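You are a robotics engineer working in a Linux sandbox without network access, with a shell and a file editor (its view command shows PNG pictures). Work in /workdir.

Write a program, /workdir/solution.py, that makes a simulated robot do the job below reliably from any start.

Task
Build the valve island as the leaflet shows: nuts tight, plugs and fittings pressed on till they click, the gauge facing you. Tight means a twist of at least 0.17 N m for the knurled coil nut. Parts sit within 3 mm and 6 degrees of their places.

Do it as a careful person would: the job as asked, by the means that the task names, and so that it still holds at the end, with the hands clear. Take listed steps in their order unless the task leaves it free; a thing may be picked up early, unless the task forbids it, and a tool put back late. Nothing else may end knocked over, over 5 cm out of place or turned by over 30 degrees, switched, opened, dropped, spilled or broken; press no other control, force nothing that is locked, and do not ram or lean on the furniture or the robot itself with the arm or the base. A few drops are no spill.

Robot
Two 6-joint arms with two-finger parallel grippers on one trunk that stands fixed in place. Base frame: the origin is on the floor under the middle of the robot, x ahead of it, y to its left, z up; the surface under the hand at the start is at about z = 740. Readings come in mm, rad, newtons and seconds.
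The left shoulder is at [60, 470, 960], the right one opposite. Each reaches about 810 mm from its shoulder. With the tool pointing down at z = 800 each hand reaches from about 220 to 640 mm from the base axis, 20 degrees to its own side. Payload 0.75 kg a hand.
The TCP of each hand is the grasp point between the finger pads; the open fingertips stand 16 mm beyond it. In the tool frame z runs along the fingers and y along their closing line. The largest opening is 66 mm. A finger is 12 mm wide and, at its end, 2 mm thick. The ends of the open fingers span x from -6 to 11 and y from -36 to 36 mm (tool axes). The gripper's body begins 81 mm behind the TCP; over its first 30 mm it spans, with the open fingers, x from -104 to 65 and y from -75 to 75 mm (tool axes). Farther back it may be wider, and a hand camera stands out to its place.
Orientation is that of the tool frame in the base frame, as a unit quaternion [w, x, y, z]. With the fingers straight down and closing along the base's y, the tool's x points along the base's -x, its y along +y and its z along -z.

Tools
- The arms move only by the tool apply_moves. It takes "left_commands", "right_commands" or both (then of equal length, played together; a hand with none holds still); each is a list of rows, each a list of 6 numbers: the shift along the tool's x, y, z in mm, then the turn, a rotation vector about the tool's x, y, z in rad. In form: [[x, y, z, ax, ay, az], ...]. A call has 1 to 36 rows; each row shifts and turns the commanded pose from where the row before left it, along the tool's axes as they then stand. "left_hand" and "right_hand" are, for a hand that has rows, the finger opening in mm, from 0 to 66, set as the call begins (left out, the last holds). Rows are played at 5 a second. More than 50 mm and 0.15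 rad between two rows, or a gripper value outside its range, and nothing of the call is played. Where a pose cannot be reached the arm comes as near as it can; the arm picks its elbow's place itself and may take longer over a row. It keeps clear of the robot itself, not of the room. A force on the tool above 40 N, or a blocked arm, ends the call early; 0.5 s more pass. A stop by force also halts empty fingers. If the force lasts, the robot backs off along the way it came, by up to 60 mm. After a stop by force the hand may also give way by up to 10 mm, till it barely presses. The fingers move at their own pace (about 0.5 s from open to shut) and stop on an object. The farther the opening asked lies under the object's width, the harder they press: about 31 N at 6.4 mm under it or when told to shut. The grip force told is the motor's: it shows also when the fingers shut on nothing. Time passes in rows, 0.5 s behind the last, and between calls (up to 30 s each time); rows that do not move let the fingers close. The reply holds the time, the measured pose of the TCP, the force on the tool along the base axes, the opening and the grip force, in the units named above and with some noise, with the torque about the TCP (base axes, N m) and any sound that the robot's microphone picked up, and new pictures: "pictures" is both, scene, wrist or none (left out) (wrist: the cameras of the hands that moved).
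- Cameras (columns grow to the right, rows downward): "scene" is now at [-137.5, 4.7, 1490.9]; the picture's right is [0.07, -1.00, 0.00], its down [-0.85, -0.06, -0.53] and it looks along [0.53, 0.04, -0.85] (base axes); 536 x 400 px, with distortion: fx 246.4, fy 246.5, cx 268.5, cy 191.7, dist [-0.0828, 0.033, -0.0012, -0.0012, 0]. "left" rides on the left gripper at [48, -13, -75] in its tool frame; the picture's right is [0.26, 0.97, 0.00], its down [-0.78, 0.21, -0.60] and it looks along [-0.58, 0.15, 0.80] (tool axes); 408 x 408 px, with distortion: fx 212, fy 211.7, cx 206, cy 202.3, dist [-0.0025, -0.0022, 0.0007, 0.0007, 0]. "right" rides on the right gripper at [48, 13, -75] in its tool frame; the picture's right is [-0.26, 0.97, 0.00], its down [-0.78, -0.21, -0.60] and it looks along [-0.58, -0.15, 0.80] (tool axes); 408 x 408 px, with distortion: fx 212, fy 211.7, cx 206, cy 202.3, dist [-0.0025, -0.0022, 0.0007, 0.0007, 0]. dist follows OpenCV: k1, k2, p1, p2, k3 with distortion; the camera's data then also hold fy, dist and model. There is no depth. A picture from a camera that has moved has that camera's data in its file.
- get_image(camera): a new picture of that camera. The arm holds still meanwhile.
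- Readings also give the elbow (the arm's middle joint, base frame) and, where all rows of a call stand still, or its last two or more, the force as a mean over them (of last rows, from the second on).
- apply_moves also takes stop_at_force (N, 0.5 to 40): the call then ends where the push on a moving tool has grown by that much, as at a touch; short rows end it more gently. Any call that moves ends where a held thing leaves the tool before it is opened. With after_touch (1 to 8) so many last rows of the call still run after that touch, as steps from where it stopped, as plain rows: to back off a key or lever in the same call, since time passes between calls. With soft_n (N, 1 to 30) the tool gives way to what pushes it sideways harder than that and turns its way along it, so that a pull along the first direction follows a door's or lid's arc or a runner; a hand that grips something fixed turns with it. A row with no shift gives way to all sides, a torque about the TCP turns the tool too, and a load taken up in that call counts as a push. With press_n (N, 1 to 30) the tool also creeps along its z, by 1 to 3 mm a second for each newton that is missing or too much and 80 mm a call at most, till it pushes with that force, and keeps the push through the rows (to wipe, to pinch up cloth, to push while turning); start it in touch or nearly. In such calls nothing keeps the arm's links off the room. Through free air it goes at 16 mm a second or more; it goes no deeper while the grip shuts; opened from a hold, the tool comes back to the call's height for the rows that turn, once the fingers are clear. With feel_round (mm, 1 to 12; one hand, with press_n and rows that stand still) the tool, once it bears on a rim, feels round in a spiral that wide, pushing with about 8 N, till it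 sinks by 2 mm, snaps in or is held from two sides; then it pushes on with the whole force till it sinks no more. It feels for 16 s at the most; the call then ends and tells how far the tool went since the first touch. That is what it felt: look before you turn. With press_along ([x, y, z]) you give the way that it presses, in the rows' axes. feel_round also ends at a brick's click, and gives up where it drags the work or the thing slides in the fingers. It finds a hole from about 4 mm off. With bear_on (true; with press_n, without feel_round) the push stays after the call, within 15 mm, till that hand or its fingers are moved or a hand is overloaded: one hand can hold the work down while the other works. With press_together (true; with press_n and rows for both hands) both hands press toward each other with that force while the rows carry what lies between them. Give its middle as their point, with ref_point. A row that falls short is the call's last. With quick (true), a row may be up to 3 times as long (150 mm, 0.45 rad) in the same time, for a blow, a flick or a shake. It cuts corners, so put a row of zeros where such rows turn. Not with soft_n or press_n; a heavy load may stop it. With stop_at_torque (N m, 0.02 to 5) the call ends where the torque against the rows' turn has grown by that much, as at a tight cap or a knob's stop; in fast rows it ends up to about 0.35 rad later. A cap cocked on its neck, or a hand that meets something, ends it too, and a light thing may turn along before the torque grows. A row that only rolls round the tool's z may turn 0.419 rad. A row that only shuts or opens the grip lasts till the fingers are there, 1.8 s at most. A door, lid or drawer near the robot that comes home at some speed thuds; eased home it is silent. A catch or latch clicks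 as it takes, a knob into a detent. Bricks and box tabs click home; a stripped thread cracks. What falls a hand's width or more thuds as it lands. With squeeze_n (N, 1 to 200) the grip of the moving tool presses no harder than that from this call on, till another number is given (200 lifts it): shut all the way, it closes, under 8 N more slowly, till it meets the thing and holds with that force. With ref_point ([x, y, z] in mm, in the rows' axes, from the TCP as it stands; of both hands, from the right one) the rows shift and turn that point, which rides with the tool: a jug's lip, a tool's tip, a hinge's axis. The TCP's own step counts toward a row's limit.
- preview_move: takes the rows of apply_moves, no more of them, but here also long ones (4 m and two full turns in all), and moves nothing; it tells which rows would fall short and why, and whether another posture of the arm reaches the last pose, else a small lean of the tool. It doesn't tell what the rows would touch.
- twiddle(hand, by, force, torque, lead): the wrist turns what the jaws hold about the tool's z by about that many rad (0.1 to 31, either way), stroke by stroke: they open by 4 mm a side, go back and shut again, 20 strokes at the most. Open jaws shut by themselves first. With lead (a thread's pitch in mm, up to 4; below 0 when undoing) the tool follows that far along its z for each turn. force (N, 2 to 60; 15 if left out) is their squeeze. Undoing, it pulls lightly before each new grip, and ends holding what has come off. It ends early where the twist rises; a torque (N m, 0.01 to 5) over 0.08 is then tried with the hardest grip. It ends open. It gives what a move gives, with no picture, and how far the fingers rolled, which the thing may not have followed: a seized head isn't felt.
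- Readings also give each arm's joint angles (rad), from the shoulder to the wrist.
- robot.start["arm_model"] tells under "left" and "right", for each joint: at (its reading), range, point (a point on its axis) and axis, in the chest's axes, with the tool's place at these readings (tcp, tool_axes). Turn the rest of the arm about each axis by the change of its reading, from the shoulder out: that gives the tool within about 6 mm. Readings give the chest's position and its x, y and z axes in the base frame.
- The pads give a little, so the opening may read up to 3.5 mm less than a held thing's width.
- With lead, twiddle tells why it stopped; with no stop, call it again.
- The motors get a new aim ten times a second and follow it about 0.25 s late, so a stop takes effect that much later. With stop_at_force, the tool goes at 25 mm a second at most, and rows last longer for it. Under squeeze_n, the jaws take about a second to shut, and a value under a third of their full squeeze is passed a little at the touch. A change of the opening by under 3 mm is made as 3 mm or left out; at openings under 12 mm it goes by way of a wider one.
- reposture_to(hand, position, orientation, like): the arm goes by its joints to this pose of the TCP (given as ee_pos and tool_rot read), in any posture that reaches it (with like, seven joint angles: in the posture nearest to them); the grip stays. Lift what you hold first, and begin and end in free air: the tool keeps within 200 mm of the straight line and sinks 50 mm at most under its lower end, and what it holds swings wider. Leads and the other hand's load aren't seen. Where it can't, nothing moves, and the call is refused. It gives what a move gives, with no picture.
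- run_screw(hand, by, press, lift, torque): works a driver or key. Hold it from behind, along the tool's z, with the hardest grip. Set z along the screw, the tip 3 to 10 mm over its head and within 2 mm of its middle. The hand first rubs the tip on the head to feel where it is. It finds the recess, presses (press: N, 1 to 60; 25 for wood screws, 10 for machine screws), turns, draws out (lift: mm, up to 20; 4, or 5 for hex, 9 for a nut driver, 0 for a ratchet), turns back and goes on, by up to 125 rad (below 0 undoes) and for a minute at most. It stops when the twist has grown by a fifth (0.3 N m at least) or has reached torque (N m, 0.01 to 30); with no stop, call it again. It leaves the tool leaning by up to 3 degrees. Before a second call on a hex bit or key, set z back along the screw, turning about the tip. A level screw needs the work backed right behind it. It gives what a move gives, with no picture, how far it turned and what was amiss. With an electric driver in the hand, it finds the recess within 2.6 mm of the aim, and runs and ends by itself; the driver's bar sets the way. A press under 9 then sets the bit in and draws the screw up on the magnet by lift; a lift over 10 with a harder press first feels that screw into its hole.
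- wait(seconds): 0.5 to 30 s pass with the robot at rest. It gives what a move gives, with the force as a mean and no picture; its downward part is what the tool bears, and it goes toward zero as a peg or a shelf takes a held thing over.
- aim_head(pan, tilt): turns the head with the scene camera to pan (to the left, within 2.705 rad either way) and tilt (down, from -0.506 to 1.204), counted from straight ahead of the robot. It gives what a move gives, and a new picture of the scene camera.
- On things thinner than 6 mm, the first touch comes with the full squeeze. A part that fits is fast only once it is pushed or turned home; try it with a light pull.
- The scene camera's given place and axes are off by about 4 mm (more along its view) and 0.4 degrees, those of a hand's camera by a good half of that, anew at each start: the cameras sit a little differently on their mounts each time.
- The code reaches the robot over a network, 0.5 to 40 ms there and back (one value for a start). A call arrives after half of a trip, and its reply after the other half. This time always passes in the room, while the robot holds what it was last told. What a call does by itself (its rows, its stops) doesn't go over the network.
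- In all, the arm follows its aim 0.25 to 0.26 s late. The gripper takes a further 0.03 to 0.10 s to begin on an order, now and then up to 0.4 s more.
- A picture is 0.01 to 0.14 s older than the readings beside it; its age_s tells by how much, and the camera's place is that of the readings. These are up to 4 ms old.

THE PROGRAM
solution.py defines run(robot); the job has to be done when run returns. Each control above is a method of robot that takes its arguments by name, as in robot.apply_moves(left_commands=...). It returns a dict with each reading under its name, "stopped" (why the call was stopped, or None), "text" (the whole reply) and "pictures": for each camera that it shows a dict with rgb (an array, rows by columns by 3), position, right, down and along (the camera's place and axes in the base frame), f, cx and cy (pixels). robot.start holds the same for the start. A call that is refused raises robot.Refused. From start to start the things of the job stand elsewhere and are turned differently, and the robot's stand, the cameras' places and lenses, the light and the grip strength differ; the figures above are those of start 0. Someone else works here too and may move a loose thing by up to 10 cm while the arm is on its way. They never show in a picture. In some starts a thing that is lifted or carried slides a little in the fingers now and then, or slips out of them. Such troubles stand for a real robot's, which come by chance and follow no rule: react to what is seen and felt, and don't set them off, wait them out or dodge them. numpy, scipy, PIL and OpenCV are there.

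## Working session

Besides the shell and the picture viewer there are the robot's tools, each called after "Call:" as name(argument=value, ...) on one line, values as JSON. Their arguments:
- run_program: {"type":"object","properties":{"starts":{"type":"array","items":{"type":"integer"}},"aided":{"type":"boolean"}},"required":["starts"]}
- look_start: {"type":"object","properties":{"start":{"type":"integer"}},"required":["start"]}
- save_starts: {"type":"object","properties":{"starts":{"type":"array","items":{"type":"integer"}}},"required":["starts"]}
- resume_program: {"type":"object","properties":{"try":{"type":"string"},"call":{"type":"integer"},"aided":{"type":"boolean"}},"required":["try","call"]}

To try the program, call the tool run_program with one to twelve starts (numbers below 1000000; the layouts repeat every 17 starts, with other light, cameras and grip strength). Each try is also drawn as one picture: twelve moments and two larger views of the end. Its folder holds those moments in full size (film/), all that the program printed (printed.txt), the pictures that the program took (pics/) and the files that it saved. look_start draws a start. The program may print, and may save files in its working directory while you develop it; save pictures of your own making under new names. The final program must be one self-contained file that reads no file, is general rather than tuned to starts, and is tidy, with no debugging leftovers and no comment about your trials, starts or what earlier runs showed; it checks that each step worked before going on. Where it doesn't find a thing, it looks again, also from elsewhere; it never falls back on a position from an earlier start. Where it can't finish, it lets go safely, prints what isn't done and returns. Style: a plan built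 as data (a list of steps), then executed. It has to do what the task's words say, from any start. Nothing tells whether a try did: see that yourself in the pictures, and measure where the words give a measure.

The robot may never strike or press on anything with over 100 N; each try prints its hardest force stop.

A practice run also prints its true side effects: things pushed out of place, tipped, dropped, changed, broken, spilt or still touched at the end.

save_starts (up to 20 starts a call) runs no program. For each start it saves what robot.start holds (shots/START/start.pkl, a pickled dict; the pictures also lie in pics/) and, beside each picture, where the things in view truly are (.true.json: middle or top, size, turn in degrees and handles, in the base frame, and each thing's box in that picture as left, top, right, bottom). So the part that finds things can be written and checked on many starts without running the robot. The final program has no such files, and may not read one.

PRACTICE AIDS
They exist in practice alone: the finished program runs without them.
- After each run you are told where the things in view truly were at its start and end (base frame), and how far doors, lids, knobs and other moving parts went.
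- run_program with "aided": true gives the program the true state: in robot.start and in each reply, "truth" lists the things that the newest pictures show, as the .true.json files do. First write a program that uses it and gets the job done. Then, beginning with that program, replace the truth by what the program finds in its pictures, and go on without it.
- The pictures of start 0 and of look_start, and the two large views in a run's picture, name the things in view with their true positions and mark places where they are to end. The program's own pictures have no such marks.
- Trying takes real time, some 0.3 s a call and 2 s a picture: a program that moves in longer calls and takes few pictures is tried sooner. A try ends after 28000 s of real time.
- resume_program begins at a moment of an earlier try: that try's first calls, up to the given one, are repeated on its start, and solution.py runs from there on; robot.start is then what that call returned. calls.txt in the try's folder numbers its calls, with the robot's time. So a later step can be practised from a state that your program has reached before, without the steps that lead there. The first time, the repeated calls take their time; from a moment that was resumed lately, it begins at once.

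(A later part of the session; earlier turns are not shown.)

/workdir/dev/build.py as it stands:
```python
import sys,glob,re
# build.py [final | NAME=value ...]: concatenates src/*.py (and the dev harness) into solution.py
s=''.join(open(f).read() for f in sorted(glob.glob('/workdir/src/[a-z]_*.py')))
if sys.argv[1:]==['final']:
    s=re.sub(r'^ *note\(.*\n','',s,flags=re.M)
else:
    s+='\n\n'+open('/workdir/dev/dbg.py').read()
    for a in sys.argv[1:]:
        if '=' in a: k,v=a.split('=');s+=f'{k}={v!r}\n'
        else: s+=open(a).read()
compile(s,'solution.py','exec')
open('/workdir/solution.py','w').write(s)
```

```bash
cd /workdir && cat src/c_view.py src/d_arm.py
```

```text
# ---------------------------------------------------------------- fitting models to pictures

def tone(colour):
    return np.log(np.asarray(colour) + 10.0)


def lightness(tones):
    return (tones[..., 0] + tones[..., 1] + tones[..., 2]) / 3


def chroma(tones):
    return tones - lightness(tones)[..., None]


def resembles(tones, colour):
    """Whether balanced tones could show a surface of this colour, lit or in shade, and not the mat."""
    off, apart = tones - tone(colour), tone(colour) - tone(MAT)
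    miss, dark = norm(chroma(off)), lightness(apart) < -0.8
    leeway = np.where(dark, 0.22, np.minimum(np.clip(0.6 * norm(chroma(apart)), 0.13, 0.3), norm(chroma(off + apart))))
    return (miss < leeway) & (lightness(off) > -0.85) & (lightness(off) < 0.55)


class View:
    """A picture, the pose of its camera, and the bodies that ride in front of it."""

    def __init__(self, picture, pose=None, hiding=()):
        self.hiding = list(hiding)
        self.rgb = picture["rgb"].astype(np.float32)
        self.soft = cv2.GaussianBlur(self.rgb, (0, 0), 0.7)
        self.focal = np.array([picture["f"], picture.get("fy", picture["f"])])
        self.centre = np.array([picture["cx"], picture["cy"]])
        self.dist = np.array(picture.get("dist", np.zeros(5)), float)
        self.pose = self.told_pose(picture) if pose is None else pose
        self.tones = self.plain = None

    @staticmethod
    def told_pose(picture):
        axes = np.array([picture["right"], picture["down"], picture["along"]]).T
        return frame(picture["position"], rot(rotvec(axes)))

    def project(self, points):
        x, y, depth = self.pose[:3, :3].T @ (np.reshape(points, (-1, 3)) - self.pose[:3, 3]).T
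        depth = np.maximum(depth, 1e-3)
        x, y = np.clip(x / depth, -2, 2), np.clip(y / depth, -2, 2)
        k1, k2, p1, p2, k3 = self.dist
        r2 = x * x + y * y
        gain = 1 + r2 * (k1 + r2 * (k2 + r2 * k3))
        gain += 2 * (p1 * y + p2 * x)
        u, v = (x * gain + p2 * r2) * self.focal[0] + self.centre[0], (y * gain + p1 * r2) * self.focal[1] + self.centre[1]
        return np.stack([u, v], -1).reshape(np.shape(points)[:-1] + (2,))

    def rays(self, pixels):
        plain = (np.reshape(pixels, (-1, 1, 2)) - self.centre) / self.focal
        plain = cv2.undistortPoints(plain, np.eye(3), self.dist).reshape(-1, 2)
        return unit(np.c_[plain, np.ones(len(plain))]) @ self.pose[:3, :3].T

    def inside(self, pixels, margin=4):
        height, width = self.rgb.shape[:2]
        u, v = pixels[..., 0], pixels[..., 1]
        return (u > margin) & (v > margin) & (u < width - 1 - margin) & (v < height - 1 - margin)

    def sample(self, pixels, image=None):
        pixels = pixels.astype(np.float32)
        return cv2.remap(self.soft if image is None else image, pixels[..., 0], pixels[..., 1],
                         cv2.INTER_LINEAR, borderMode=cv2.BORDER_REPLICATE)

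    def onto(self, pixels, height):
        """Where the pixels' rays meet a level plane."""
        rays, eye = self.rays(pixels), self.pose[:3, 3]
        return eye + rays * (height - eye[2]) / np.minimum(rays[:, 2:], -1e-3)

    def lattice(self, step):
        height, width = self.rgb.shape[:2]
        return np.stack(np.meshgrid(np.arange(0.0, width, step), np.arange(0.0, height, step)), -1)

    def covered(self, bodies):
        """Mask of the pixels on or next to the bodies."""
        pixels = self.lattice(3)
        hit = cast(bodies, self.pose[:3, 3], self.rays(pixels))[1].reshape(pixels.shape[:2]) >= 0
        mask = np.kron(hit, np.ones((3, 3), np.uint8))[:self.rgb.shape[0], :self.rgb.shape[1]]
        return cv2.dilate(mask, np.ones((7, 7)), anchor=(2, 2)) > 0

    def balance(self, shown):
        """Take the light's colour and the exposure out of the picture, given pixels that are mostly mat."""
        levels = np.log(cv2.GaussianBlur(self.rgb, (0, 0), 1.0) + 10)
        samples = self.sample(shown[None], levels)[0]
        mat = np.median(samples, 0)
        for width in (0.08, 0.04):
            alike = (norm(chroma(samples - mat)) < width) & (lightness(samples - mat) > -0.5)
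            mat = np.median(samples[alike], 0) if alike.any() else mat
        self.tones = (levels - mat + tone(MAT)).astype(np.float32)
        self.plain = ((norm(chroma(levels - mat)) < 0.045)
                      & (np.abs(lightness(levels - mat) + 0.1) < 0.45))

    def across(self, points, tangents):
        """Pixels of edge points, and the unit normals of the edges in the picture."""
        pixels = self.project(points)
        along = unit(self.project(points + 0.1 * tangents) - pixels)
        return pixels, along[..., ::-1] * (1, -1)


def visible_edges(view, shape, pose, others=()):
    """The shape's edge points that show cleanly: points and tangents in its own frame, the step
    of colour expected across each (zero where only shading makes it), and their indices."""
    eye = view.pose[:3, 3]
    outlines = [solid.outline(apply(inv(pose), eye)) for solid in shape]
    points, tangents = (np.vstack(part) for part in zip(*outlines))
    world = apply(pose, points)
    pixels, normals = view.across(world, tangents @ pose[:3, :3].T)
    index = np.flatnonzero(view.inside(pixels) & ((world - eye) @ view.pose[:3, 2] > 5))
    if not len(index):
        return points[:0], tangents[:0], points[:0], index
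    bodies = [(shape, pose), *others]
    rays = view.rays(pixels[index] + np.array([-2.2, -0.7, 0.7, 2.2, 0])[:, None, None] * normals[index])
    depth, struck, facing = (a.reshape(5, len(index), *a.shape[1:]) for a in cast(bodies, eye, rays))
    colour = np.array([solid.colour for body, _ in bodies for solid in body] + [MAT])[struck]
    own = struck == np.repeat(np.arange(len(shape)), [len(o[0]) for o in outlines])[index]
    distance = norm(world[index] - eye)

    def differ(i, j):
        return (norm(colour[i] - colour[j]) > 1) | (dot(facing[i], facing[j]) < 0.6)

    keep = (depth[4] > distance - 1) & own[1:3].any(0) & (own | (depth > distance - 4)).all(0)
    keep &= (differ(1, 2) | (np.abs(depth[1] - depth[2]) > 6)) & ~differ(0, 1) & ~differ(2, 3)
    shade = np.log(colour * (0.75 + 0.25 * np.clip(facing[..., 2:], 0, 1)) + 20)
    contrast = shade[2] - shade[1]
    sure = np.abs(lightness(contrast)) > 0.6
    tinted = norm(chroma(contrast)) > 0.25
    expected = np.where(sure[:, None], unit(contrast), np.where(tinted[:, None], unit(chroma(contrast)), 0))
    index = index[keep]
    return points[index], tangents[index], expected[keep], index


def edge_response(gradient, level, expected):
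    """How well a colour gradient agrees with the expected step, relative to the brightness."""
    return np.where(norm(expected) > 0, dot(gradient, expected), norm(gradient)) / (level + 25)


def find_edges(view, pixels, normals, expected, reach):
    """Offset (px) along each normal to the best edge within reach, and that edge's strength."""
    steps = np.arange(-reach - 1.5, reach + 1.6, 0.5)
    line = pixels[:, None] + steps[:, None] * normals[:, None]
    side = (normals[:, ::-1] * (1, -1))[:, None]
    profile = sum(view.sample(line + k * side) for k in (-1, 0, 1)) / 3
    gradient = profile[:, 4:] - profile[:, :-4]
    response = edge_response(gradient, profile.mean((1, 2))[:, None], expected[:, None])
    before, here, after = response[:, :-2], response[:, 1:-1], response[:, 2:]
    steps = steps[3:-3]
    peaks = np.where((here >= before) & (here > after) & (here > 0), here, 0)
    best = (np.sqrt(peaks) * np.exp(-0.5 * (steps / (0.8 * reach)) ** 2)).argmax(1)
    rows = np.arange(len(pixels))
    a, b, c = before[rows, best], here[rows, best], after[rows, best]
    fine = np.clip(0.5 * (a - c) / np.minimum(a - 2 * b + c, -1e-9), -0.5, 0.5)
    return steps[best] + 0.5 * fine, peaks[rows, best]


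class Fit:
    """A fitted pose, the share and number of edge points that agree with it, and what the
    picture alone tells about it (an information matrix along the pivot's axes)."""

    def __init__(self, pose, share=0.0, count=0, information=None):
        self.pose, self.share, self.count = pose, share, count
        self.information = np.zeros((6, 6)) if information is None else information


def fit(view, shape, pose, sigma, others=(), reaches=(6, 4, 3, 2, 2), pivot=None, prior=None):
    """Refine a shape's pose on the picture's edges. sigma is the doubt about the prior pose
    (mm, degrees) along the axes of pivot. The share of edge points that agree rates the result."""
    prior = pose if prior is None else prior
    pivot = prior if pivot is None else pivot
    sigma = np.r_[sigma[:3], np.radians(sigma[3:])]
    state = twist(inv(pivot) @ pose @ inv(prior) @ pivot)

    def placed(six):
        return about(pivot, untwist(six), prior)

    for number, reach in enumerate(reaches):
        pose = placed(state)
        if number % 2 == 0:
            points, tangents, expected, _ = visible_edges(view, shape, pose, others)
        if len(points) < 8:
            return Fit(pose)
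        pixels, normals = view.across(apply(pose, points), tangents @ pose[:3, :3].T)
        offset, strength = find_edges(view, pixels, normals, expected, reach)
        nudges = np.diag([1e-2] * 3 + [1e-4] * 3)
        slopes = np.stack([((view.project(apply(placed(state + d), points)) - pixels) * normals).sum(1) / d.max()
                           for d in nudges], 1)
        trust = np.clip((strength - 0.02) / 0.15, 0, 1)
        change = np.zeros(6)
        for width in np.geomspace(reach, max(0.2 * reach, 0.5), 6):
            weight = trust / (1 + ((offset - slopes @ change) / width) ** 2) ** 2 / (0.6 + 0.2 * reach) ** 2
            information = (slopes.T * weight) @ slopes
            change = np.linalg.solve(information + np.diag(sigma ** -2.0),
                                     (slopes.T * weight) @ offset - state / sigma ** 2)
        state = state + change
    agree = (np.abs(offset - slopes @ change) < 1.0) & (strength > 0.04)
    return Fit(placed(state), agree.mean(), int(agree.sum()), information)


def likeness(view, shape, pose, others=()):
    """The share of the shape's visible surface that has the right colour, and the share that is visible."""
    corners = view.project(apply(pose, np.vstack([solid.corners for solid in shape])))
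    pixels = np.stack(np.meshgrid(*np.linspace(corners.min(0), corners.max(0), 24).T), -1).reshape(-1, 2)
    rays, eye = view.rays(pixels), view.pose[:3, 3]
    depth, struck, _ = cast([(shape, pose)], eye, rays)
    shown = (struck >= 0) & view.inside(pixels, 1) & (depth < cast(others, eye, rays)[0] + 1)
    if not shown.any():
        return 0.0, 0.0
    colours = np.array([solid.colour for solid in shape])[struck[shown]]
    return resembles(view.sample(pixels[None, shown], view.tones)[0], colours).mean(), shown.sum() / (struck >= 0).sum()


def sweep(view, shape, poses, moves, others=(), blur=1.5, keep=3):
    """Coarse search: every pose, shifted by every move; the best few that lie apart."""
    image = cv2.GaussianBlur(view.rgb, (0, 0), blur)
    slopes = [cv2.Sobel(image, cv2.CV_32F, *order) * blur / 4 for order in ((1, 0), (0, 1))]
    level = cv2.GaussianBlur(lightness(view.rgb), (0, 0), 3)
    found = []
    for pose in poses:
        points, tangents, expected, _ = visible_edges(view, shape, pose, others)
        if len(points) < 8:
            continue
        every = slice(None, None, 1 + len(points) // 130)
        world = apply(pose, points[every])
        normals = np.float32(view.across(world, tangents[every] @ pose[:3, :3].T)[1])
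        pixels = view.project(world + moves[:, None])
        du, dv = (view.sample(pixels, s) for s in slopes)
        brightness = view.sample(pixels, level)
        response = edge_response(du * normals[:, :1] + dv * normals[:, 1:], brightness, np.float32(expected[every]))
        stray = norm(dv * normals[:, :1] - du * normals[:, 1:]) / (brightness + 25)
        score = (np.tanh((response - stray) / 0.2) * view.inside(pixels)).sum(1) / (len(world) + 15)
        for i in np.argsort(-score)[:4 * keep]:
            found.append((score[i], shift(*moves[i]) @ pose))
    best = []
    for _, pose in sorted(found, key=lambda entry: -entry[0]):
        if all(norm(twist(inv(other) @ pose) * [1, 1, 1, 20, 20, 20]) > 5 for other in best):
            best.append(pose)
            if len(best) == keep:
                break
    return best


def grid(x, y, step, z=0.0):
    axes = [np.arange(-(r // step), r // step + 1) * step for r in (x, y, z)]
    return np.stack(np.meshgrid(*axes), -1).reshape(-1, 3).astype(float)


# ---------------------------------------------------------------- the arms

PAD = np.array([3.4, 0, 13.0])  # where the fingers touch what they hold, in the tool frame


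class Trouble(Exception):
    """A step did not go as planned."""


class Link:
    """The robot, its newest readings and the sounds heard."""

    def __init__(self, robot):
        self.robot, self.reading, self.sounds = robot, robot.start, []

    def call(self, tool, **arguments):
        try:
            reply = getattr(self.robot, tool)(**arguments)
        except self.robot.Refused as refusal:
            raise Trouble(f"the robot refused a move: {refusal}")
        if "left_ee_pos" in reply:
            self.reading = reply
        self.sounds += [line for line in reply.get("text", "").splitlines() if line.startswith("heard")]
        return reply

    def picture(self, camera):
        return self.call("get_image", camera=camera)["pictures"][camera]


class Arm:
    """One arm. Its pose is the true one: the readings, corrected by what its camera has seen."""

    UPPER, BEND, FORE, HAND = math.hypot(300, 59.55), math.atan2(59.55, 300), 300.0, 199.75
    # The joints' working range: lowest, highest, and the distance from either at which strain sets in.
    RANGE = np.array([(-1.5, -0.9, 0.52, -2.3, 0.2, -2.9), (1.7, 1.22, 2.7, 2.3, 2.0, 2.9),
                      (0.2, 0.04, 0.1, 0.5, 0.2, 0.2)])
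    PARKED, WORKING = np.array([0.35, 0, 1.8, 0, 1.0, 0]), np.array([0.7, 1.1, 0.8, 0, 0.6, 0])
    STIFFNESS = np.array([260, 260, 260, 115, 115, 115]) * 1000.0
    # Doubt about the joints' zeros, their flexing, the shoulder's place, the camera's mount, and
    # what is left over at any one pose.
    DOUBT = np.r_[0.03, 0.02, 0.02, 0.05, 0.04, 0.04, [0.01] * 3, 12, 12, 3, [3.0] * 3, [0.004] * 3,
                  [0.5] * 3, [0.003] * 3]

    def __init__(self, link, name):
        self.link, self.name = link, name
        self.side = 1 if name == "right" else -1
        self.shoulder = np.array([60, -470 * self.side, 960.0])
        self.told_mount = inv(self.read_pose()) @ View.told_pose(link.reading["pictures"][name])
        self.errors, self.covariance = np.zeros(len(self.DOUBT)), np.diag(self.DOUBT ** 2)
        self.aim, self.command, self.bearing = self.joints, self.joints, np.zeros(6)

    # -- kinematics

    def chain(self, q):
        """The frames of shoulder, elbow, wrist and tool."""
        s = self.side
        shoulder = frame(self.shoulder) @ hinge(2, s * q[0]) @ hinge(1, q[1])
        elbow = shoulder @ shift(59.55, 0, 300) @ hinge(1, q[2])
        wrist = elbow @ shift(z=self.FORE) @ hinge(2, s * q[3]) @ hinge(1, q[4])
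        return shoulder, elbow, wrist, wrist @ hinge(2, s * q[5]) @ shift(z=self.HAND)

    def forward(self, q):
        return self.chain(q)[3]

    def inverse(self, T):
        """Joint angles for a tool pose or an array of them; not numbers beyond the arm's length."""
        w = T[..., :3, 3] - self.HAND * T[..., :3, 2] - self.shoulder
        cos = (dot(w, w) - self.UPPER ** 2 - self.FORE ** 2) / (2 * self.UPPER * self.FORE)
        bend, waist = np.arccos(np.where(np.abs(cos) < 1, cos, np.nan)), np.arctan2(w[..., 1], w[..., 0])
        lift = (np.arctan2(np.hypot(w[..., 0], w[..., 1]), w[..., 2]) - self.BEND
                - np.arctan2(self.FORE * np.sin(bend), self.UPPER + self.FORE * cos))
        c, s = np.cos(waist)[..., None], np.sin(waist)[..., None]
        out, y = c * T[..., 0, :3] + s * T[..., 1, :3], c * T[..., 1, :3] - s * T[..., 0, :3]
        c, s = np.cos(lift + bend + self.BEND)[..., None], np.sin(lift + bend + self.BEND)[..., None]
        x, z = c * out - s * T[..., 2, :3], s * out + c * T[..., 2, :3]
        return np.stack([self.side * waist, lift, bend + self.BEND, self.side * np.arctan2(y[..., 2], x[..., 2]),
                         np.arccos(np.clip(z[..., 2], -1, 1)), self.side * np.arctan2(z[..., 1], -z[..., 0])], -1)

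    def bent(self, q, errors):
        """The true joint angles at these readings."""
        shoulder, elbow, wrist, tool = self.chain(q)
        true = q + errors[:6]
        for joint, f, flex in zip((1, 2, 4), (shoulder, elbow, wrist), errors[6:9]):
            true[joint] += flex * ((tool[0, 3] - f[0, 3]) * f[1, 1] - (tool[1, 3] - f[1, 3]) * f[0, 1]) / 500
        return true

    def true_pose(self, q, errors=None):
        errors = self.errors if errors is None else errors
        return frame(errors[9:12]) @ self.forward(self.bent(q, errors)) @ untwist(errors[18:24])

    def solve(self, T):
        """The readings at which the tool truly has this pose."""
        bare = frame(-self.errors[9:12]) @ T @ inv(untwist(self.errors[18:24]))
        q = true = self.inverse(bare)
        if np.isnan(true).any():
            raise Trouble(f"a pose is out of the {self.name} arm's reach")
        for _ in range(2):
            q = q + true - self.bent(q, self.errors)
        return q

    def strain(self, tools):
        """A cost for each tool pose that grows toward the ends of the arm's working range."""
        q = self.inverse(frame(-self.errors[9:12]) @ tools) + self.WORKING - self.bent(self.WORKING, self.errors)
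        spare = np.nan_to_num(np.minimum(q - self.RANGE[0], self.RANGE[1] - q) / self.RANGE[2], nan=-1.0)
        return np.where(spare.min(-1) > 0, 3 * np.exp(-np.abs(spare)).sum(-1), np.inf)

    def jacobian(self, q, point):
        """Motion of a point of the tool, and turn of the tool, for each joint's turn."""
        shoulder, elbow, wrist, tool = self.chain(q)
        axes = np.array([self.side * Z, shoulder[:3, 1], elbow[:3, 1], self.side * elbow[:3, 2], wrist[:3, 1],
                         self.side * wrist[:3, 2]])
        pivots = np.array([f[:3, 3] for f in (shoulder, shoulder, elbow, wrist, wrist, wrist)])
        return np.vstack([np.cross(axes, apply(tool, point) - pivots).T, axes.T])

    # -- readings

    def read(self, key):
        return np.array(self.link.reading[f"{self.name}_{key}"], float)

    def read_pose(self):
        w, x, y, z = self.read("tool_rot")
        told = Rotation.from_quat([x, y, z, w]).as_matrix()
        reckoned = self.forward(np.delete(self.read("joint angles"), 2))[:3, :3]
        return frame(self.read("ee_pos"), told @ rot(0.6 * rotvec(told.T @ reckoned)))

    @property
    def joints(self):
        q = np.delete(self.read("joint angles"), 2)
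        miss = self.read("ee_pos") - self.forward(q)[:3, 3]
        slopes = self.jacobian(q, np.zeros(3))[:3]
        return q + slopes.T @ np.linalg.solve(slopes @ slopes.T + 100 ** 2 * np.eye(3), miss)

    @property
    def pose(self):
        return self.true_pose(self.joints)

    @property
    def opening(self):
        return float(self.read("gripper_width"))

    # -- the camera, and calibration by it

    def mount(self, errors=None):
        return self.told_mount @ untwist((self.errors if errors is None else errors)[12:18])

    def fingers(self):
        return finger_shape(round(self.opening, 1)), self.pose

    def view(self, picture=None):
        picture = self.link.picture(self.name) if picture is None else picture
        return View(picture, self.pose @ self.mount(), [self.fingers()])

    def forget_local_error(self):
        self.errors[18:], self.covariance[18:], self.covariance[:, 18:] = 0, 0, 0
        self.covariance[18:, 18:] = np.diag(self.DOUBT[18:] ** 2)

    def learn(self, miss_at, information):
        """Kalman update. miss_at gives, for a set of errors, the miss that a picture has measured."""
        nudges = np.diag(self.DOUBT * 1e-3)
        errors = self.errors
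        for _ in range(2):
            miss = miss_at(errors)
            slopes = np.stack([(miss_at(errors + d) - miss) / d.max() for d in nudges], 1)
            noise = np.linalg.inv(information + np.diag([1e-4] * 3 + [1.0] * 3))
            gain = self.covariance @ slopes.T @ np.linalg.inv(slopes @ self.covariance @ slopes.T + noise)
            errors = self.errors - gain @ (miss + slopes @ (self.errors - errors))
        self.errors, self.covariance = errors, self.covariance - gain @ slopes @ self.covariance

    def calibrate_mount(self, view):
        """Find where the camera sits, from the outline of the open fingers."""
        shape, tool = self.fingers()
        seen = fit(view, shape, tool, (3, 3, 3, 0.25, 0.25, 0.25), reaches=(12, 10, 8, 6, 4, 3, 2, 2))
        if seen.share > 0.6:
            in_camera = inv(view.pose) @ seen.pose
            self.learn(lambda e: twist(inv(self.mount(e) @ in_camera)), seen.information / 4)
        return seen.share > 0.6

    # -- motion

    def play(self, commands, opening=None, **options):
        """Send joint commands as rows."""
        rows, last = [], self.command
        for q in commands:
            span = twist(inv(self.forward(last)) @ self.forward(q))
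            count = math.ceil(max(norm(span[:3]) / 42, norm(span[3:]) / 0.145,
                                  np.abs(q - last).max() / 0.35, 1e-9))
            poses = [self.forward(last + (q - last) * k / count) for k in range(count + 1)]
            rows += [twist(inv(a) @ b).tolist() for a, b in zip(poses, poses[1:])]
            last = q
        if opening is not None:
            options[self.name + "_hand"] = float(opening)
        for first in range(0, len(rows), 36):
            reply = self.link.call("apply_moves", **{self.name + "_commands": rows[first:first + 36]}, **options)
            if reply["stopped"]:
                self.aim, self.command, self.bearing = self.joints, self.joints, np.zeros(6)
                raise Trouble(f"the {self.name} arm was stopped: {reply['stopped']}")
        self.command = last

    def anchor(self):
        """Make the commanded pose a known one, without moving; for free air only."""
        self.aim, self.bearing = self.joints, np.zeros(6)
        q = self.lead(self.aim)
        tool = self.forward(q)
        x, y, z, w = Rotation.from_matrix(tool[:3, :3]).as_quat()
        self.link.call("reposture_to", hand=self.name, position=tool[:3, 3].tolist(), orientation=[w, x, y, z],
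                       like=np.insert(q, 2, 0).tolist())
        self.command = q

    def lead(self, q):
        """The command that brings the soft joints to q, against their sag and their friction."""
        lever = self.jacobian(q, (0, 0, -120))[2] / -500
        lever[1] += 0.3 * math.sin(q[1] + self.BEND)
        sag = lever * (0, 17, 17, 37, 40, 0)
        friction = np.array([4.8, 2 + 9.3 * lever[1], 7, 3, 1.8, 5.3])
        return q + (self.bearing * friction - sag) / 1000

    def follow(self, path, push=0.0, **options):
        """Go through these joint angles, pushing down with so many newtons."""
        commands = []
        for q in path:
            self.bearing = np.clip(self.bearing + (q - self.aim) / 0.002, -1, 1)
            commands.append(self.lead(q) - push * self.jacobian(q, PAD)[2] / self.STIFFNESS)
            self.aim = q
        self.play(commands, **options)

    def go(self, goal, step=12.0, **options):
        """Go straight to a pose."""
        start = self.pose
        distance, angle = gap(start, goal)
        count = math.ceil(max(distance / step, 3 * angle / step, 1e-9))
        self.follow([self.solve(blend(start, goal, k / count)) for k in range(1, count + 1)], **options)

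    def grip(self, opening):
        self.play([self.command] * 2, opening)
```

```bash
cd /workdir && cat src/e_bench.py src/f_plan.py
```

```text
# ---------------------------------------------------------------- what stands where

class Thing:
    def __init__(self, kind, pose):
        self.kind, self.shape, self.pose = kind, SHAPES[kind], pose

    @property
    def body(self):
        return self.shape, self.pose

    @property
    def middle(self):
        return apply(self.pose, middle_of(self.kind))

    def spun(self, *angles):
        """Its pose, turned about the vertical through its middle by each angle."""
        return [about(frame(self.middle), turn(Z, angle), self.pose) for angle in angles]


def disk(radius):
    return cv2.getStructuringElement(cv2.MORPH_ELLIPSE, (2 * radius + 1,) * 2)


class Bench:
    """The island as far as it is built, the loose things, and the parts of the table seen to be bare."""

    CORNER, CELLS = np.array([100, -650]), np.array([800, 1300])  # a map of the table in millimetres
    STRANGER = 45  # the height allowed for whatever is not known

    def __init__(self, pose, wanted):
        self.pose, self.fitted = pose, {}
        self.things, self.missing, self.last_seen = [], list(wanted), {}
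        self.bare = np.zeros(self.CELLS, np.uint8)
        self.claim((self.island, pose))

    @staticmethod
    def find_manifold(view):
        """The manifold's pose in a picture of the head's camera, or None."""
        shape, level = SHAPES["manifold"], shift(560, 0, TABLE + DECK)
        starts = sweep(view, shape, [level @ turn(Z, a) for a in range(-30, 31, 6)], grid(150, 210, 7), keep=6)
        best = max((fit(view, shape, pose, (10, 10, 0.1, 0.05, 0.05, 5), reaches=(3, 2, 2, 2)) for pose in starts),
                   key=lambda seen: seen.count, default=Fit(level))
        note("manifold", best.share, best.count, best.pose[:3, 3], heading(best.pose))
        return best.pose if best.share > 0.6 else None

    @property
    def island(self):
        return SHAPES["manifold"] + [solid for _, solids in self.fitted.values() for solid in solids]

    def bodies(self, but=None):
        return [(self.island, self.pose)] + [thing.body for thing in self.things if thing is not but]

    def of_kind(self, *kinds):
        return [thing for thing in self.things if thing.kind in kinds]

    def build_in(self, name, kind, place):
        self.fitted[name] = place, [solid.moved(place) for solid in SHAPES[kind]]

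    def lose(self, thing):
        """Take a thing as missing; with the block go the fittings in it."""
        if thing in self.things:
            note("lost", thing.kind)
            self.things.remove(thing)
            self.missing.append(thing.kind)
            self.last_seen[thing.kind] = [np.r_[thing.middle[:2], TABLE + 15]]
        if thing.kind == "block":
            for fitting in self.of_kind(*FITTINGS):
                self.lose(fitting)

    def within_work(self, points):
        local = apply(inv(self.pose), points)
        return (np.abs(local[..., 0] + 90) < 290) & (np.abs(local[..., 1]) < 460)

    # -- the map

    def outlines(self, bodies):
        """The top height and the outline on the map of each solid, the lowest first."""
        pieces = [apply(pose, solid.corners) for shape, pose in bodies for solid in shape]
        return [(p[:, 2].max() - TABLE, cv2.convexHull(np.int32((p[:, :2] - self.CORNER).round()[:, ::-1])))
                for p in sorted(pieces, key=lambda p: p[:, 2].max())]

    def claim(self, body):
        """The table under and around a known thing holds no stranger."""
        for _, outline in self.outlines([body]):
            cv2.fillConvexPoly(self.bare, outline, 1)
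            cv2.polylines(self.bare, [outline], True, 1, 36)

    def heights(self, but=None):
        """How high things stand on each cell. What is unknown behind the island may be a tall stand."""
        solid = cv2.morphologyEx(cv2.morphologyEx(self.bare, cv2.MORPH_CLOSE, disk(5)), cv2.MORPH_OPEN, disk(8))
        unknown = cv2.distanceTransform(1 - solid, cv2.DIST_L2, 3)
        behind = np.arange(self.CELLS[0])[:, None] + self.CORNER[0] > self.pose[0, 3] + 50
        heights = np.uint8(np.where(unknown > 0, np.minimum(self.STRANGER + 1.5 * unknown * behind, 255), 0))
        for height, outline in self.outlines(self.bodies(but)):
            cv2.fillConvexPoly(heights, outline, int(np.clip(round(height), 0, 255)))
        return heights

    # -- looking

    def take_in(self, view):
        """Balance a picture's colours on the mat, and note where the table shows bare."""
        pixels = view.lattice(6).reshape(-1, 2)
        table = self.within_work(view.onto(pixels, TABLE))
        table &= cast(self.bodies() + view.hiding, view.pose[:3, 3], view.rays(pixels))[1] < 0
        view.balance(pixels[table] if table.sum() > 30 else pixels)
        plain = cv2.erode(cv2.medianBlur(np.uint8(view.plain & ~view.covered(view.hiding)), 5), disk(1))
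        cells = np.stack(np.mgrid[1:self.CELLS[0]:4, 1:self.CELLS[1]:4], -1) + self.CORNER
        pixels = view.project(np.dstack([cells, np.full(cells.shape[:2], TABLE)]))
        self.bare |= np.kron(view.sample(pixels, plain) & view.inside(pixels), np.ones((4, 4), np.uint8))

    def blotches(self, view, kind, known):
        """Points above the table where the picture shows, on the mat, a patch of the kind's colour and size."""
        mask = np.uint8(resembles(view.tones, SHAPES[kind][0].colour) & ~known)
        mask = cv2.morphologyEx(cv2.morphologyEx(mask, cv2.MORPH_CLOSE, disk(1)), cv2.MORPH_OPEN, np.ones((2, 2)))
        count, labels, stats, centres = cv2.connectedComponentsWithStats(mask)
        if count < 2:
            return []
        points = view.onto(centres[1:], TABLE + 15)
        depth = (points - view.pose[:3, 3]) @ view.pose[:3, 2]
        size = stats[1:, 4] * (depth / view.focal[0]) ** 2 / np.sort(np.ptp(corners_of(kind), axis=0))[1:].prod()
        good = []
        for i in np.flatnonzero((size > 0.2) & (size < 3.5) & self.within_work(points)):
            close = cv2.dilate(np.uint8(labels == i + 1), disk(2))
            around = (cv2.dilate(close, disk(4)) > close) & ~known
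            if view.plain[around].sum() > 0.35 * around.sum():
                good.append(i)
        return [points[i] for i in sorted(good, key=lambda i: abs(math.log(size[i])))]

    def match(self, view, kind, poses, moves, but=None):
        """The thing of a kind that fits best at or near any of the poses, and its merit from 0 to 1."""
        shape, others = SHAPES[kind], self.bodies(but) + view.hiding

        def rated(pose):
            seen = fit(view, shape, pose, (4, 4, 1.2, 0.7, 0.7, 8), others, (5, 3, 2, 2),
                       pivot=frame(apply(pose, middle_of(kind))))
            alike, shown = likeness(view, shape, seen.pose, others)
            merit = seen.share * min(alike + 0.25, 1) * min(shown + 0.35, 1) * min(seen.count / 25, 1)
            return merit * seen.count ** 0.3, Thing(kind, seen.pose), merit

        fits = [rated(pose) for pose in sweep(view, shape, poses, moves, others, keep=min(2 + len(poses) // 15, 8))]
        _, thing, merit = max(fits, key=lambda entry: entry[0], default=(0, None, 0.0))
        if merit > 0.4 and not KINDS.get(kind, KINDS["nut"]).round:
            fits += [rated(pose) for pose in thing.spun(*((90, 180, 270) if kind == "plug" else (180,)))]
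            _, thing, merit = max(fits, key=lambda entry: entry[0])
        note("  match", kind, round(merit, 2), thing and (thing.pose[:3, 3], round(heading(thing.pose)), round(slant(thing.pose))))
        return thing, merit

    def guesses(self, view, kind, known, tumbled):
        """Groups of poses at which a thing of this kind may stand, each with the shifts to try."""
        if kind in FITTINGS:
            for block, hole in itertools.product(self.of_kind("block"), BLOCK_HOLES):
                place = block.pose @ shift(*hole)
                if all(gap(place, other.pose)[0] > 10 for other in self.of_kind(*FITTINGS)):
                    yield [place @ turn(Z, a) for a in ([0] if KINDS[kind].round else (0, 90, 180, 270))], grid(3, 3, 1.5)
            if not tumbled:
                return
        for x, y, _ in self.blotches(view, kind, known)[:5]:
            if kind == "block":
                yield [shift(x, y, TABLE) @ turn(Z, a) for a in range(-90, 90, 6)], grid(30, 30, 3)
            else:
                yield [shift(x, y, TABLE) @ turn(Z, a) @ resting(kind, up)
                       for up in (KINDS[kind].rests if tumbled else [Z])
                       for a in ([0] if KINDS[kind].round and up[2] else range(0, 360, 12))], grid(14, 14, 2)

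    def search(self, views, tumbled=False):
        """Look for what is missing in pictures that were taken in; doubtful finds are taken last."""
        doubtful = []
        for view in views:
            known = view.covered(self.bodies() + view.hiding) if self.missing else None
            for kind in sorted(set(self.missing), key=lambda name: (name != "block", name)):
                for poses, moves in self.guesses(view, kind, known, tumbled):
                    thing, merit = self.match(view, kind, poses, moves)
                    if merit > 0.75:
                        self.adopt(thing)
                    elif merit > 0.5:
                        doubtful.append((merit, thing))
                    if kind not in self.missing:
                        break
        for _, thing in sorted(doubtful, key=lambda entry: -entry[0]):
            self.adopt(thing)

    def adopt(self, thing):
        if thing.kind in self.missing and all(norm(other.middle - thing.middle) > 16 for other in self.things):
            self.things.append(thing)
            self.missing.remove(thing.kind)
            self.claim(thing.body)


# ---------------------------------------------------------------- choosing grasps and ways

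PLAYS = 9.0, 6.5, 4.0  # how much wider than a part the fingers open, as there is room
HOVER = 38.0  # the height over a grasp from which the hand looks at the part
REGRASP = 9.0  # the cost of setting a part down and taking it anew
DOWN = frame(rotation=np.diag([-1.0, 1, -1]))


def leaning(azimuth, lean, roll):
    """The tool pointing down, leaning toward an azimuth, rolled about its fingers (degrees)."""
    return turn(Z, azimuth) @ turn(Y, -lean) @ DOWN @ turn(Z, roll)


@functools.lru_cache(maxsize=None)
def hand_points(opening):
    """Points on the hand in the tool frame, and the grade of the margin that each needs."""
    points = []
    for side, share in itertools.product((1, -1), (0, 0.06, 0.12, 0.18, 0.25, 0.32, 0.42, 0.54, 0.68, 0.84, 1)):
        xs, ys = np.linspace(-1.5 - 23.1 * share, 8.4 + 14.6 * share, 3), np.linspace(6 * share, 1.7 + 27 * share, 3)
        points += [(xs[i], side * (opening / 2 + ys[j]), 16.2 - 66.2 * share, share > 0.3)
                   for i, j in ((0, 0), (2, 0), (0, 2), (2, 2), (1, 2), (0, 1), (2, 1))[:7 if share > 0.3 else 5]]
    points += itertools.product((-22, 27), np.outer((1, -1), opening / 2 + np.array([7, 16, 26])).flat, (-56, -68), [1])
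    points += itertools.product((-40, 0, 40), np.linspace(-75, 75, 9), [-81], [2])
    points += itertools.product((-40, 40), np.linspace(-75, 75, 9), [-111], [2])
    points += itertools.product([65], (-32, -11, 11, 32), (-78, -111), [2])
    points += itertools.product((-104, -83, -62), (-22, 0, 22), (-98, -135), [2])
    points += itertools.product((-45, 45), (-30, 0, 30), (-155, -200), [2])
    points = np.array(points, np.float32)
    return points[:, :3], points[:, 3].astype(int)


class Terrain:
    """The heights on the table, widened by margins of five grades."""

    SIDEWAYS, UPWARD = (1, 2, 4, 8, 16), np.array([0.5, 1.5, 3.5, 7, 14], np.float32)

    def __init__(self, heights):
        self.heights, maps = heights, [heights]
        for more in np.diff(self.SIDEWAYS, prepend=0):
            maps.append(cv2.dilate(maps[-1], disk(more)))
        self.maps = np.array(maps[1:]).reshape(len(self.SIDEWAYS), -1)

    def room(self, tools, points, *gradings):
        """For each grading of the points and each tool pose: the least height left over."""
        x, y, z = np.float32(tools[:, :3]).transpose(1, 0, 2) @ np.float32(np.c_[points, np.ones(len(points))].T)
        i, j = (np.clip(v - corner + 0.5, 0, size - 1).astype(np.int32)
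                for v, corner, size in zip((x, y), Bench.CORNER.tolist(), Bench.CELLS.tolist()))
        cells = i * int(Bench.CELLS[1]) + j
        return [(z - TABLE - self.maps[grades, cells] - self.UPWARD[grades]).min(1) for grades in gradings]

    def crowding(self, tools, width):
        """A cost for each tool pose round a part of this width that grows as the hand comes near things."""
        points, grades = hand_points(width + PLAYS[0])
        cost = np.zeros(len(tools))
        for first in range(0, len(tools), 1000):
            rooms = self.room(tools[first:first + 1000], points, grades, grades + 1, grades + 2)
            cost[first:first + 1000] = (4, 3, 1) @ (np.array(rooms) < 0)
        tight = np.flatnonzero(cost > 7)
        cost[tight[self.room(tools[tight], *hand_points(width + PLAYS[-1]))[0] < 0]] = np.inf
        return cost

    def opening(self, tool, width):
        """How far the fingers can open round a part."""
        return width + next((play for play in PLAYS if self.room(tool[None], *hand_points(width + play))[0] > 0), PLAYS[-1])

    def way(self, arm, goal, points):
        """Joint angles from where the arm is to a goal, in the lowest arc that keeps the points clear."""
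        start = arm.joints

        def arc(rise, count):
            u = np.arange(1, count + 1)[:, None] / count
            return start + ease(u) * (goal - start) - rise * np.sin(np.pi * u) * np.eye(6)[1]

        for rise in (0, 0.03, 0.06, 0.1, 0.15, 0.22, 0.3):
            tools = np.array([arm.true_pose(q) for q in (start, *arc(rise, 50))])
            tips = tools[:, :2, :3] @ PAD + tools[:, :2, 3]
            away = np.minimum(*(norm(tips - tips[end]) + 40 * norm(tools[:, :2, 1] - tools[end, :2, 1]) for end in (0, -1)))
            rooms = self.room(tools, points, *(np.full(len(points), grade) for grade in (1, 2, 3, 4)))
            if all((room[away > 2 * margin] > 0).all() for room, margin in zip(rooms, self.SIDEWAYS[1:])):
                break
        return arc(rise, int(np.abs(goal - start).max() / 0.11 + 30 * rise) + 5)

    def vantage(self, arms, point, distance, tilt, azimuth=0, rolls=(0, 180)):
        """An arm and a tool pose from which the camera sees a point beyond the fingertips."""
        best = np.inf, None, None
        for arm in arms:
            tools = np.array([leaning(*angles) for angles in itertools.product(range(-90, 91, 10), range(0, 61, 5), rolls)])
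            sights = tools[:, :3, :3] @ unit(arm.told_mount[:3, 2] + 0.8 * Z)
            tools[:, :3, 3] = point - distance * sights - tools[:, :3, :3] @ arm.told_mount[:3, 3]
            wanted = (turn(Z, azimuth) @ turn(Y, -tilt))[:3, :3] @ -Z
            cost = arm.strain(tools) + self.crowding(shift(z=-20) @ tools, 60) + 15 * norm(sights - wanted) ** 2
            if cost.min() < best[0]:
                best = cost.min(), arm, tools[cost.argmin()]
        if best[1] is None:
            raise Trouble("there is no place to look from")
        return best[1:]

    def stroke(self, arms, pivot, width):
        """For turning a nut about an upright pivot: the arm, the tool pose at azimuth zero, and the
        azimuths of the longest stroke that is free."""
        azimuths, best = np.arange(130, -131, -4), (0, None, None, None)
        turns = np.array([pivot @ turn(Z, a) for a in azimuths])
        for arm, lean, roll in itertools.product(arms, range(20, 58, 3), (0, 180)):
            grasp = leaning(0, lean, roll) @ frame(-PAD)
            cost = (np.maximum(arm.strain(turns @ grasp), arm.strain(shift(z=30) @ turns @ grasp))
                    + self.crowding(turns @ grasp, width))
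            for first, count in itertools.product(range(len(azimuths)), range(6, 27, 2)):
                run = cost[first:first + count]
                worth = len(run) / (8 + run.max() + roll / 90)
                if worth > best[0]:
                    best = worth, arm, grasp, azimuths[first:first + count]
        if best[1] is None:
            raise Trouble("there is no room to turn the nut")
        return best[1:]


@functools.lru_cache(maxsize=None)
def grasps_of(kind):
    """All tool poses that grip a kind, in its frame; for each the part's width and the drawback."""
    found = []
    for (point, axis, width, drawback), side in itertools.product(KINDS[kind].grips, (1, -1)):
        ahead = X if axis[2] else Z
        level = frame(point, np.array([np.cross(side * axis, ahead), side * axis, ahead]).T)
        for grasp in (level @ turn(Y, angle) @ frame(-PAD) for angle in range(0, 360, 4)):
            hand = apply(grasp, hand_points(width + PLAYS[0])[0])
            if not any((solid.normals @ hand.T < solid.offsets[:, None] + 1).all(0).any() for solid in SHAPES[kind]):
                found.append((grasp, width, drawback))
    return [np.array(column) for column in zip(*found)]


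def squeezed(held, point):
    """A part's pose in the tool frame once the fingers have closed on it: square to them, and with
    the point of the grip midway between them."""
    axis = held[:3, np.abs(held[1, :3]).argmax()]
    swing = np.cross(axis * np.sign(axis[1]), Y)
    held = about(frame(PAD), frame(rotation=rot(unit(swing) * math.asin(norm(swing)))), held)
    return shift(y=-apply(held, point)[1]) @ held


def same_as(kind, pose):
    """The poses that a thing cannot be told from."""
    return np.array([pose @ turn(Z, a) for a in (range(0, 360, 10) if KINDS[kind].round else [0])])


# One carry: the arm, the part's pose as it is taken, the tool's pose on it, its width there, the
# pose to which it goes, and whether that is its seat.
Carry = namedtuple("Carry", "cost arm start grasp width goal home")


class Route:
    """The cheapest way to bring a thing to its seat: in one carry, or by way of the table."""

    def __init__(self, bench, arms, thing, seat):
        self.arms, self.thing, self.kind = arms, thing, KINDS[thing.kind]
        self.terrain, self.seats = Terrain(bench.heights(but=thing)), same_as(thing.kind, seat)

    def cost(self, arm, grasps, widths, poses, lift=HOVER):
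        """For each grasp (rows) and each pose of the part (columns): the cost of holding it so."""
        askew, steep = (grasps[:, :3, axis] @ poses[:, 2, :3].T for axis in (1, 2))
        pairs = np.nonzero((np.abs(askew) < 0.3) & (steep < -0.35))
        tools = poses[pairs[1]] @ grasps[pairs[0]]
        value = np.maximum(arm.strain(tools), arm.strain(shift(z=lift) @ tools))
        value += 10 * np.abs(askew[pairs]) + 1.5 * (1 + steep[pairs])
        for width in np.unique(widths):
            some = np.isfinite(value) & (widths[pairs[0]] == width)
            value[some] += self.terrain.crowding(tools[some], width)
        cost = np.full(steep.shape, np.inf)
        cost[pairs] = value
        return cost

    def seating(self, arm, grasps, widths):
        """The cost of each grasp at each seat; a nut needs room for its first turn."""
        cost = self.cost(arm, grasps, widths, self.seats, self.kind.mouth + 28)
        return 1.5 * (np.maximum(cost, np.roll(cost, 4, axis=1)) if self.kind.joint == "thread" else cost)

    def spots(self):
        """Poses on bare table between the arms at which the part can be set down, and their drawbacks."""
        room = cv2.distanceTransform(np.uint8(self.terrain.heights == 0), cv2.DIST_L2, 3)
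        needed = np.ptp(corners_of(self.thing.kind), axis=0).max() / 2 + 12
        places = np.int32(grid(120, 200, 10)[:, :2] + (410, 0))
        free = room[tuple((places - Bench.CORNER).T)]
        chosen = []
        for i in np.argsort(norm((places - (420, 0)) * (0.6, 1)) - 2 * np.minimum(free, needed + 25)):
            if free[i] > needed and len(chosen) < 10 and all(norm(places[i] - places[k]) > 35 for k in chosen):
                chosen.append(i)
        if not chosen:
            raise Trouble("there is no free place on the table")
        rests = self.kind.rests[:1] if slant(self.thing.pose) < 30 else self.kind.rests
        spots = [(shift(*places[i], TABLE) @ turn(Z, a) @ resting(self.thing.kind, up),
                  max(needed + 25 - free[i], 0) / 12 + 2 * (number > 0))
                 for i in chosen for a in range(0, 360, 15) for number, up in enumerate(rests)]
        return [np.array(column) for column in zip(*spots)]

    def remaining(self):
        """For each spot, the cost of getting on from there to the seat."""
        every, (spots, awkward) = grasps_of(self.thing.kind), self.spots
        grasps, widths, drawbacks = (column[every[2] < LAST_RESORT] for column in every)
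        table = np.vstack([self.cost(arm, grasps, widths, spots) for arm in self.arms])
        onward = direct = np.concatenate([self.seating(arm, grasps, widths).min(1) for arm in self.arms])
        for _ in range(5):
            remaining = (table + (onward + np.tile(drawbacks, 2))[:, None]).min(0) + REGRASP + awkward
            onward = np.minimum(direct, (table + remaining).min(1))
        return remaining

    def offer(self, arm, starts, grasps, widths, spent, home):
        """The best carry with any of these grasps, to the seat or to the table."""
        goals = self.seats if home else self.spots[0]
        rows = np.flatnonzero(np.isfinite(spent))
        if not len(rows):
            return Carry(np.inf, arm, None, None, None, None, home)
        if home:
            cost = self.seating(arm, grasps[rows], widths[rows])
        else:
            cost = self.cost(arm, grasps[rows], widths[rows], goals) + np.minimum(self.remaining, 100)
        cost += spent[rows, None]
        row, column = np.unravel_index(cost.argmin(), cost.shape)
        return Carry(cost[row, column], arm, starts[rows[row]], grasps[rows[row]], widths[rows[row]], goals[column], home)

    def first_carry(self, home):
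        """The best carry that starts from where the thing lies."""
        (grasps, widths, drawbacks), starts = grasps_of(self.thing.kind), same_as(self.thing.kind, self.thing.pose)
        offers = []
        for arm in self.arms:
            taking = self.cost(arm, grasps, widths, starts)
            offers.append(self.offer(arm, starts[taking.argmin(1)], grasps, widths, taking.min(1) + drawbacks, home))
        return min(offers, key=lambda carry: carry.cost)

    def carry_on(self, arm, held, width, home):
        """The best end of a carry for a part that sits in the fingers at this pose."""
        return self.offer(arm, [None], inv(held)[None], np.array([width]), np.zeros(1), home)


def choose_carry(routes):
    """The route, among those of parts of one kind, that starts best, and its first carry."""
    offers = [(route.first_carry(True), route) for route in routes]
    if min(carry.cost for carry, _ in offers) > REGRASP + 5:
        for route in sorted(routes, key=lambda route: route.thing.pose[0, 3]):
            offers.append((route.first_carry(False), route))
            if np.isfinite(offers[-1][0].cost):
                break
    carry, route = min(offers, key=lambda offer: offer[0].cost)
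    if carry.cost > 100:
        raise Trouble(f"no hand can bring the {route.thing.kind} to its place")
    return route, carry
```

```bash
cd /workdir && python dev/build.py && cat dev/lib.py dev/mont.py dev/sv.py
```

```text
import sys,json,pickle,glob,time
sys.path.insert(0,'/workdir/dev')
for f in sorted(glob.glob('/workdir/src/[a-z]_*.py')):
    exec(compile(open(f).read(),f,'exec'))
np.set_printoptions(precision=2,suppress=True,linewidth=200)
from util import loadpic,sheet
def overlay(view,bodies,others=(),s=3,crop=None,flip=True,label=''):
    im=cv2.resize(view.rgb.astype('u1')[...,::-1],None,fx=s,fy=s,interpolation=cv2.INTER_CUBIC)
    allp=[]
    for k,(shape,pose) in enumerate(bodies):
        pts,tan,ex,_=visible_edges(view,shape,pose,list(others)+[b for j,b in enumerate(bodies) if j!=k])
        if not len(pts): continue
        px=view.project(apply(pose,pts)); allp.append(px)
        for (u,v),e in zip(px,ex):
            cv2.circle(im,(int(((u+.5)*s-.5)*16),int(((v+.5)*s-.5)*16)),12,(0,0,255) if np.abs(e).sum()>0 else (255,0,255),-1,cv2.LINE_AA,4)
    if crop is not None and allp:
        a=np.vstack(allp);lo=np.maximum(a.min(0)-crop,0)*s;hi=(a.max(0)+crop)*s
        im=im[int(lo[1]):int(hi[1]),int(lo[0]):int(hi[0])]
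    if flip and view.rgb.shape[0]==view.rgb.shape[1]: im=im[::-1,::-1]
    im=im.copy()
    cv2.putText(im,label,(3,14),0,0.5,(255,0,0),1)
    return im
import sys,cv2,numpy as np
# usage: mont.py out cols scale files...   (wrist pictures are turned upright)
out,cols,sc=sys.argv[1],int(sys.argv[2]),float(sys.argv[3])
ims=[]
for f in sys.argv[4:]:
    im=cv2.imread(f)
    if im is None: continue
    if im.shape[0]==im.shape[1]==408: im=im[::-1,::-1].copy()
    im=cv2.resize(im,None,fx=sc,fy=sc,interpolation=cv2.INTER_CUBIC)
    cv2.putText(im,f.split('/')[-1][:-4],(3,14),0,0.5,(0,0,255),1)
    ims.append(im)
H=max(i.shape[0] for i in ims);W=max(i.shape[1] for i in ims)
rows=(len(ims)+cols-1)//cols
M=np.zeros((rows*H,cols*W,3),np.uint8)
for k,i in enumerate(ims): M[k//cols*H:k//cols*H+i.shape[0],k%cols*W:k%cols*W+i.shape[1]]=i
cv2.imwrite(out,M)
exec(open('/workdir/dev/lib.py').read())
M=shift(577,-52.7,767.6)
NAMES={'solenoid coil':('coil',15.5,0),'knurled coil nut':('nut',0,0),'coil plug':('plug',5,0),'bronze silencer':('silencer',0,0),'stem elbow':('elbow',0,6.75),'pressure gauge':('gauge',0,0),'fittings block':('block',0,0)}
NAMES.update({c+' valve':(c+' valve',14,0) for c in TINTS})
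def truth(s):
    out={}
    for cam in ('scene','left','right'):
        for t in json.load(open(f'/workdir/shots/{s%17}/pics/000_{cam}.true.json'))['things']:
            if t['name'] in NAMES:
                k,dx,dy=NAMES[t['name']]
                out[k,tuple(t['centre'])]=shift(*t['centre'][:2],t['foot_top_z'][0])@turn(Z,t['yaw']+90)@shift(dx,dy)
    return [(k,p) for (k,_),p in out.items()]
def register(arm,view,others=(),first=False):
    others=[arm.fingers(),*others];S=SHAPES['manifold']
    pivot=frame(apply(view.pose,(0,0,130)))
    starts=[M]
    if first: starts=sweep(view,S,[pivot@turn(Z,a)@inv(pivot)@M for a in (-6,-3,0,3,6)],grid(24,24,2),others)
    s=max((fit(view,S,p,(10,10,10,4,4,4) if first else (3,3,3,1.5,1.5,1.5),others,(8,6,4,3,2,2) if first else (4,3,2,2),pivot,M) for p in starts),key=lambda f:f.count)
    q=arm.joints;rel=inv(view.pose)@s.pose
    if s.share>.5:
        arm.forget_local_error()
        arm.learn(lambda e:twist(inv(pivot)@arm.true_pose(q,e)@arm.mount(e)@rel@inv(M)@pivot),s.information/4)
        view.pose=arm.pose@arm.mount()
    return s
def views(s):
    start,data=pickle.load(open(f'/workdir/runs/021_start{s}/survey.pkl','rb'))
    class Rb: pass
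    Rb.start=start
    link=Link(Rb);arms=[Arm(link,n) for n in ('left','right')];out=[]
    for a in arms:
        link.reading=start;a.calibrate_mount(a.view(start['pictures'][a.name]))
        for k,(p,r) in enumerate(data[a.name]):
            link.reading=r;a.forget_local_error();v=a.view(p);register(a,v,first=k==0);out.append((p,v.pose,a.opening,a.pose))
    return data['scene'],out
if __name__=='__main__' and sys.argv[0].endswith('sv.py'):
    pickle.dump({s:views(s) for s in range(9)},open('/workdir/tmp/views.pkl','wb'))
```

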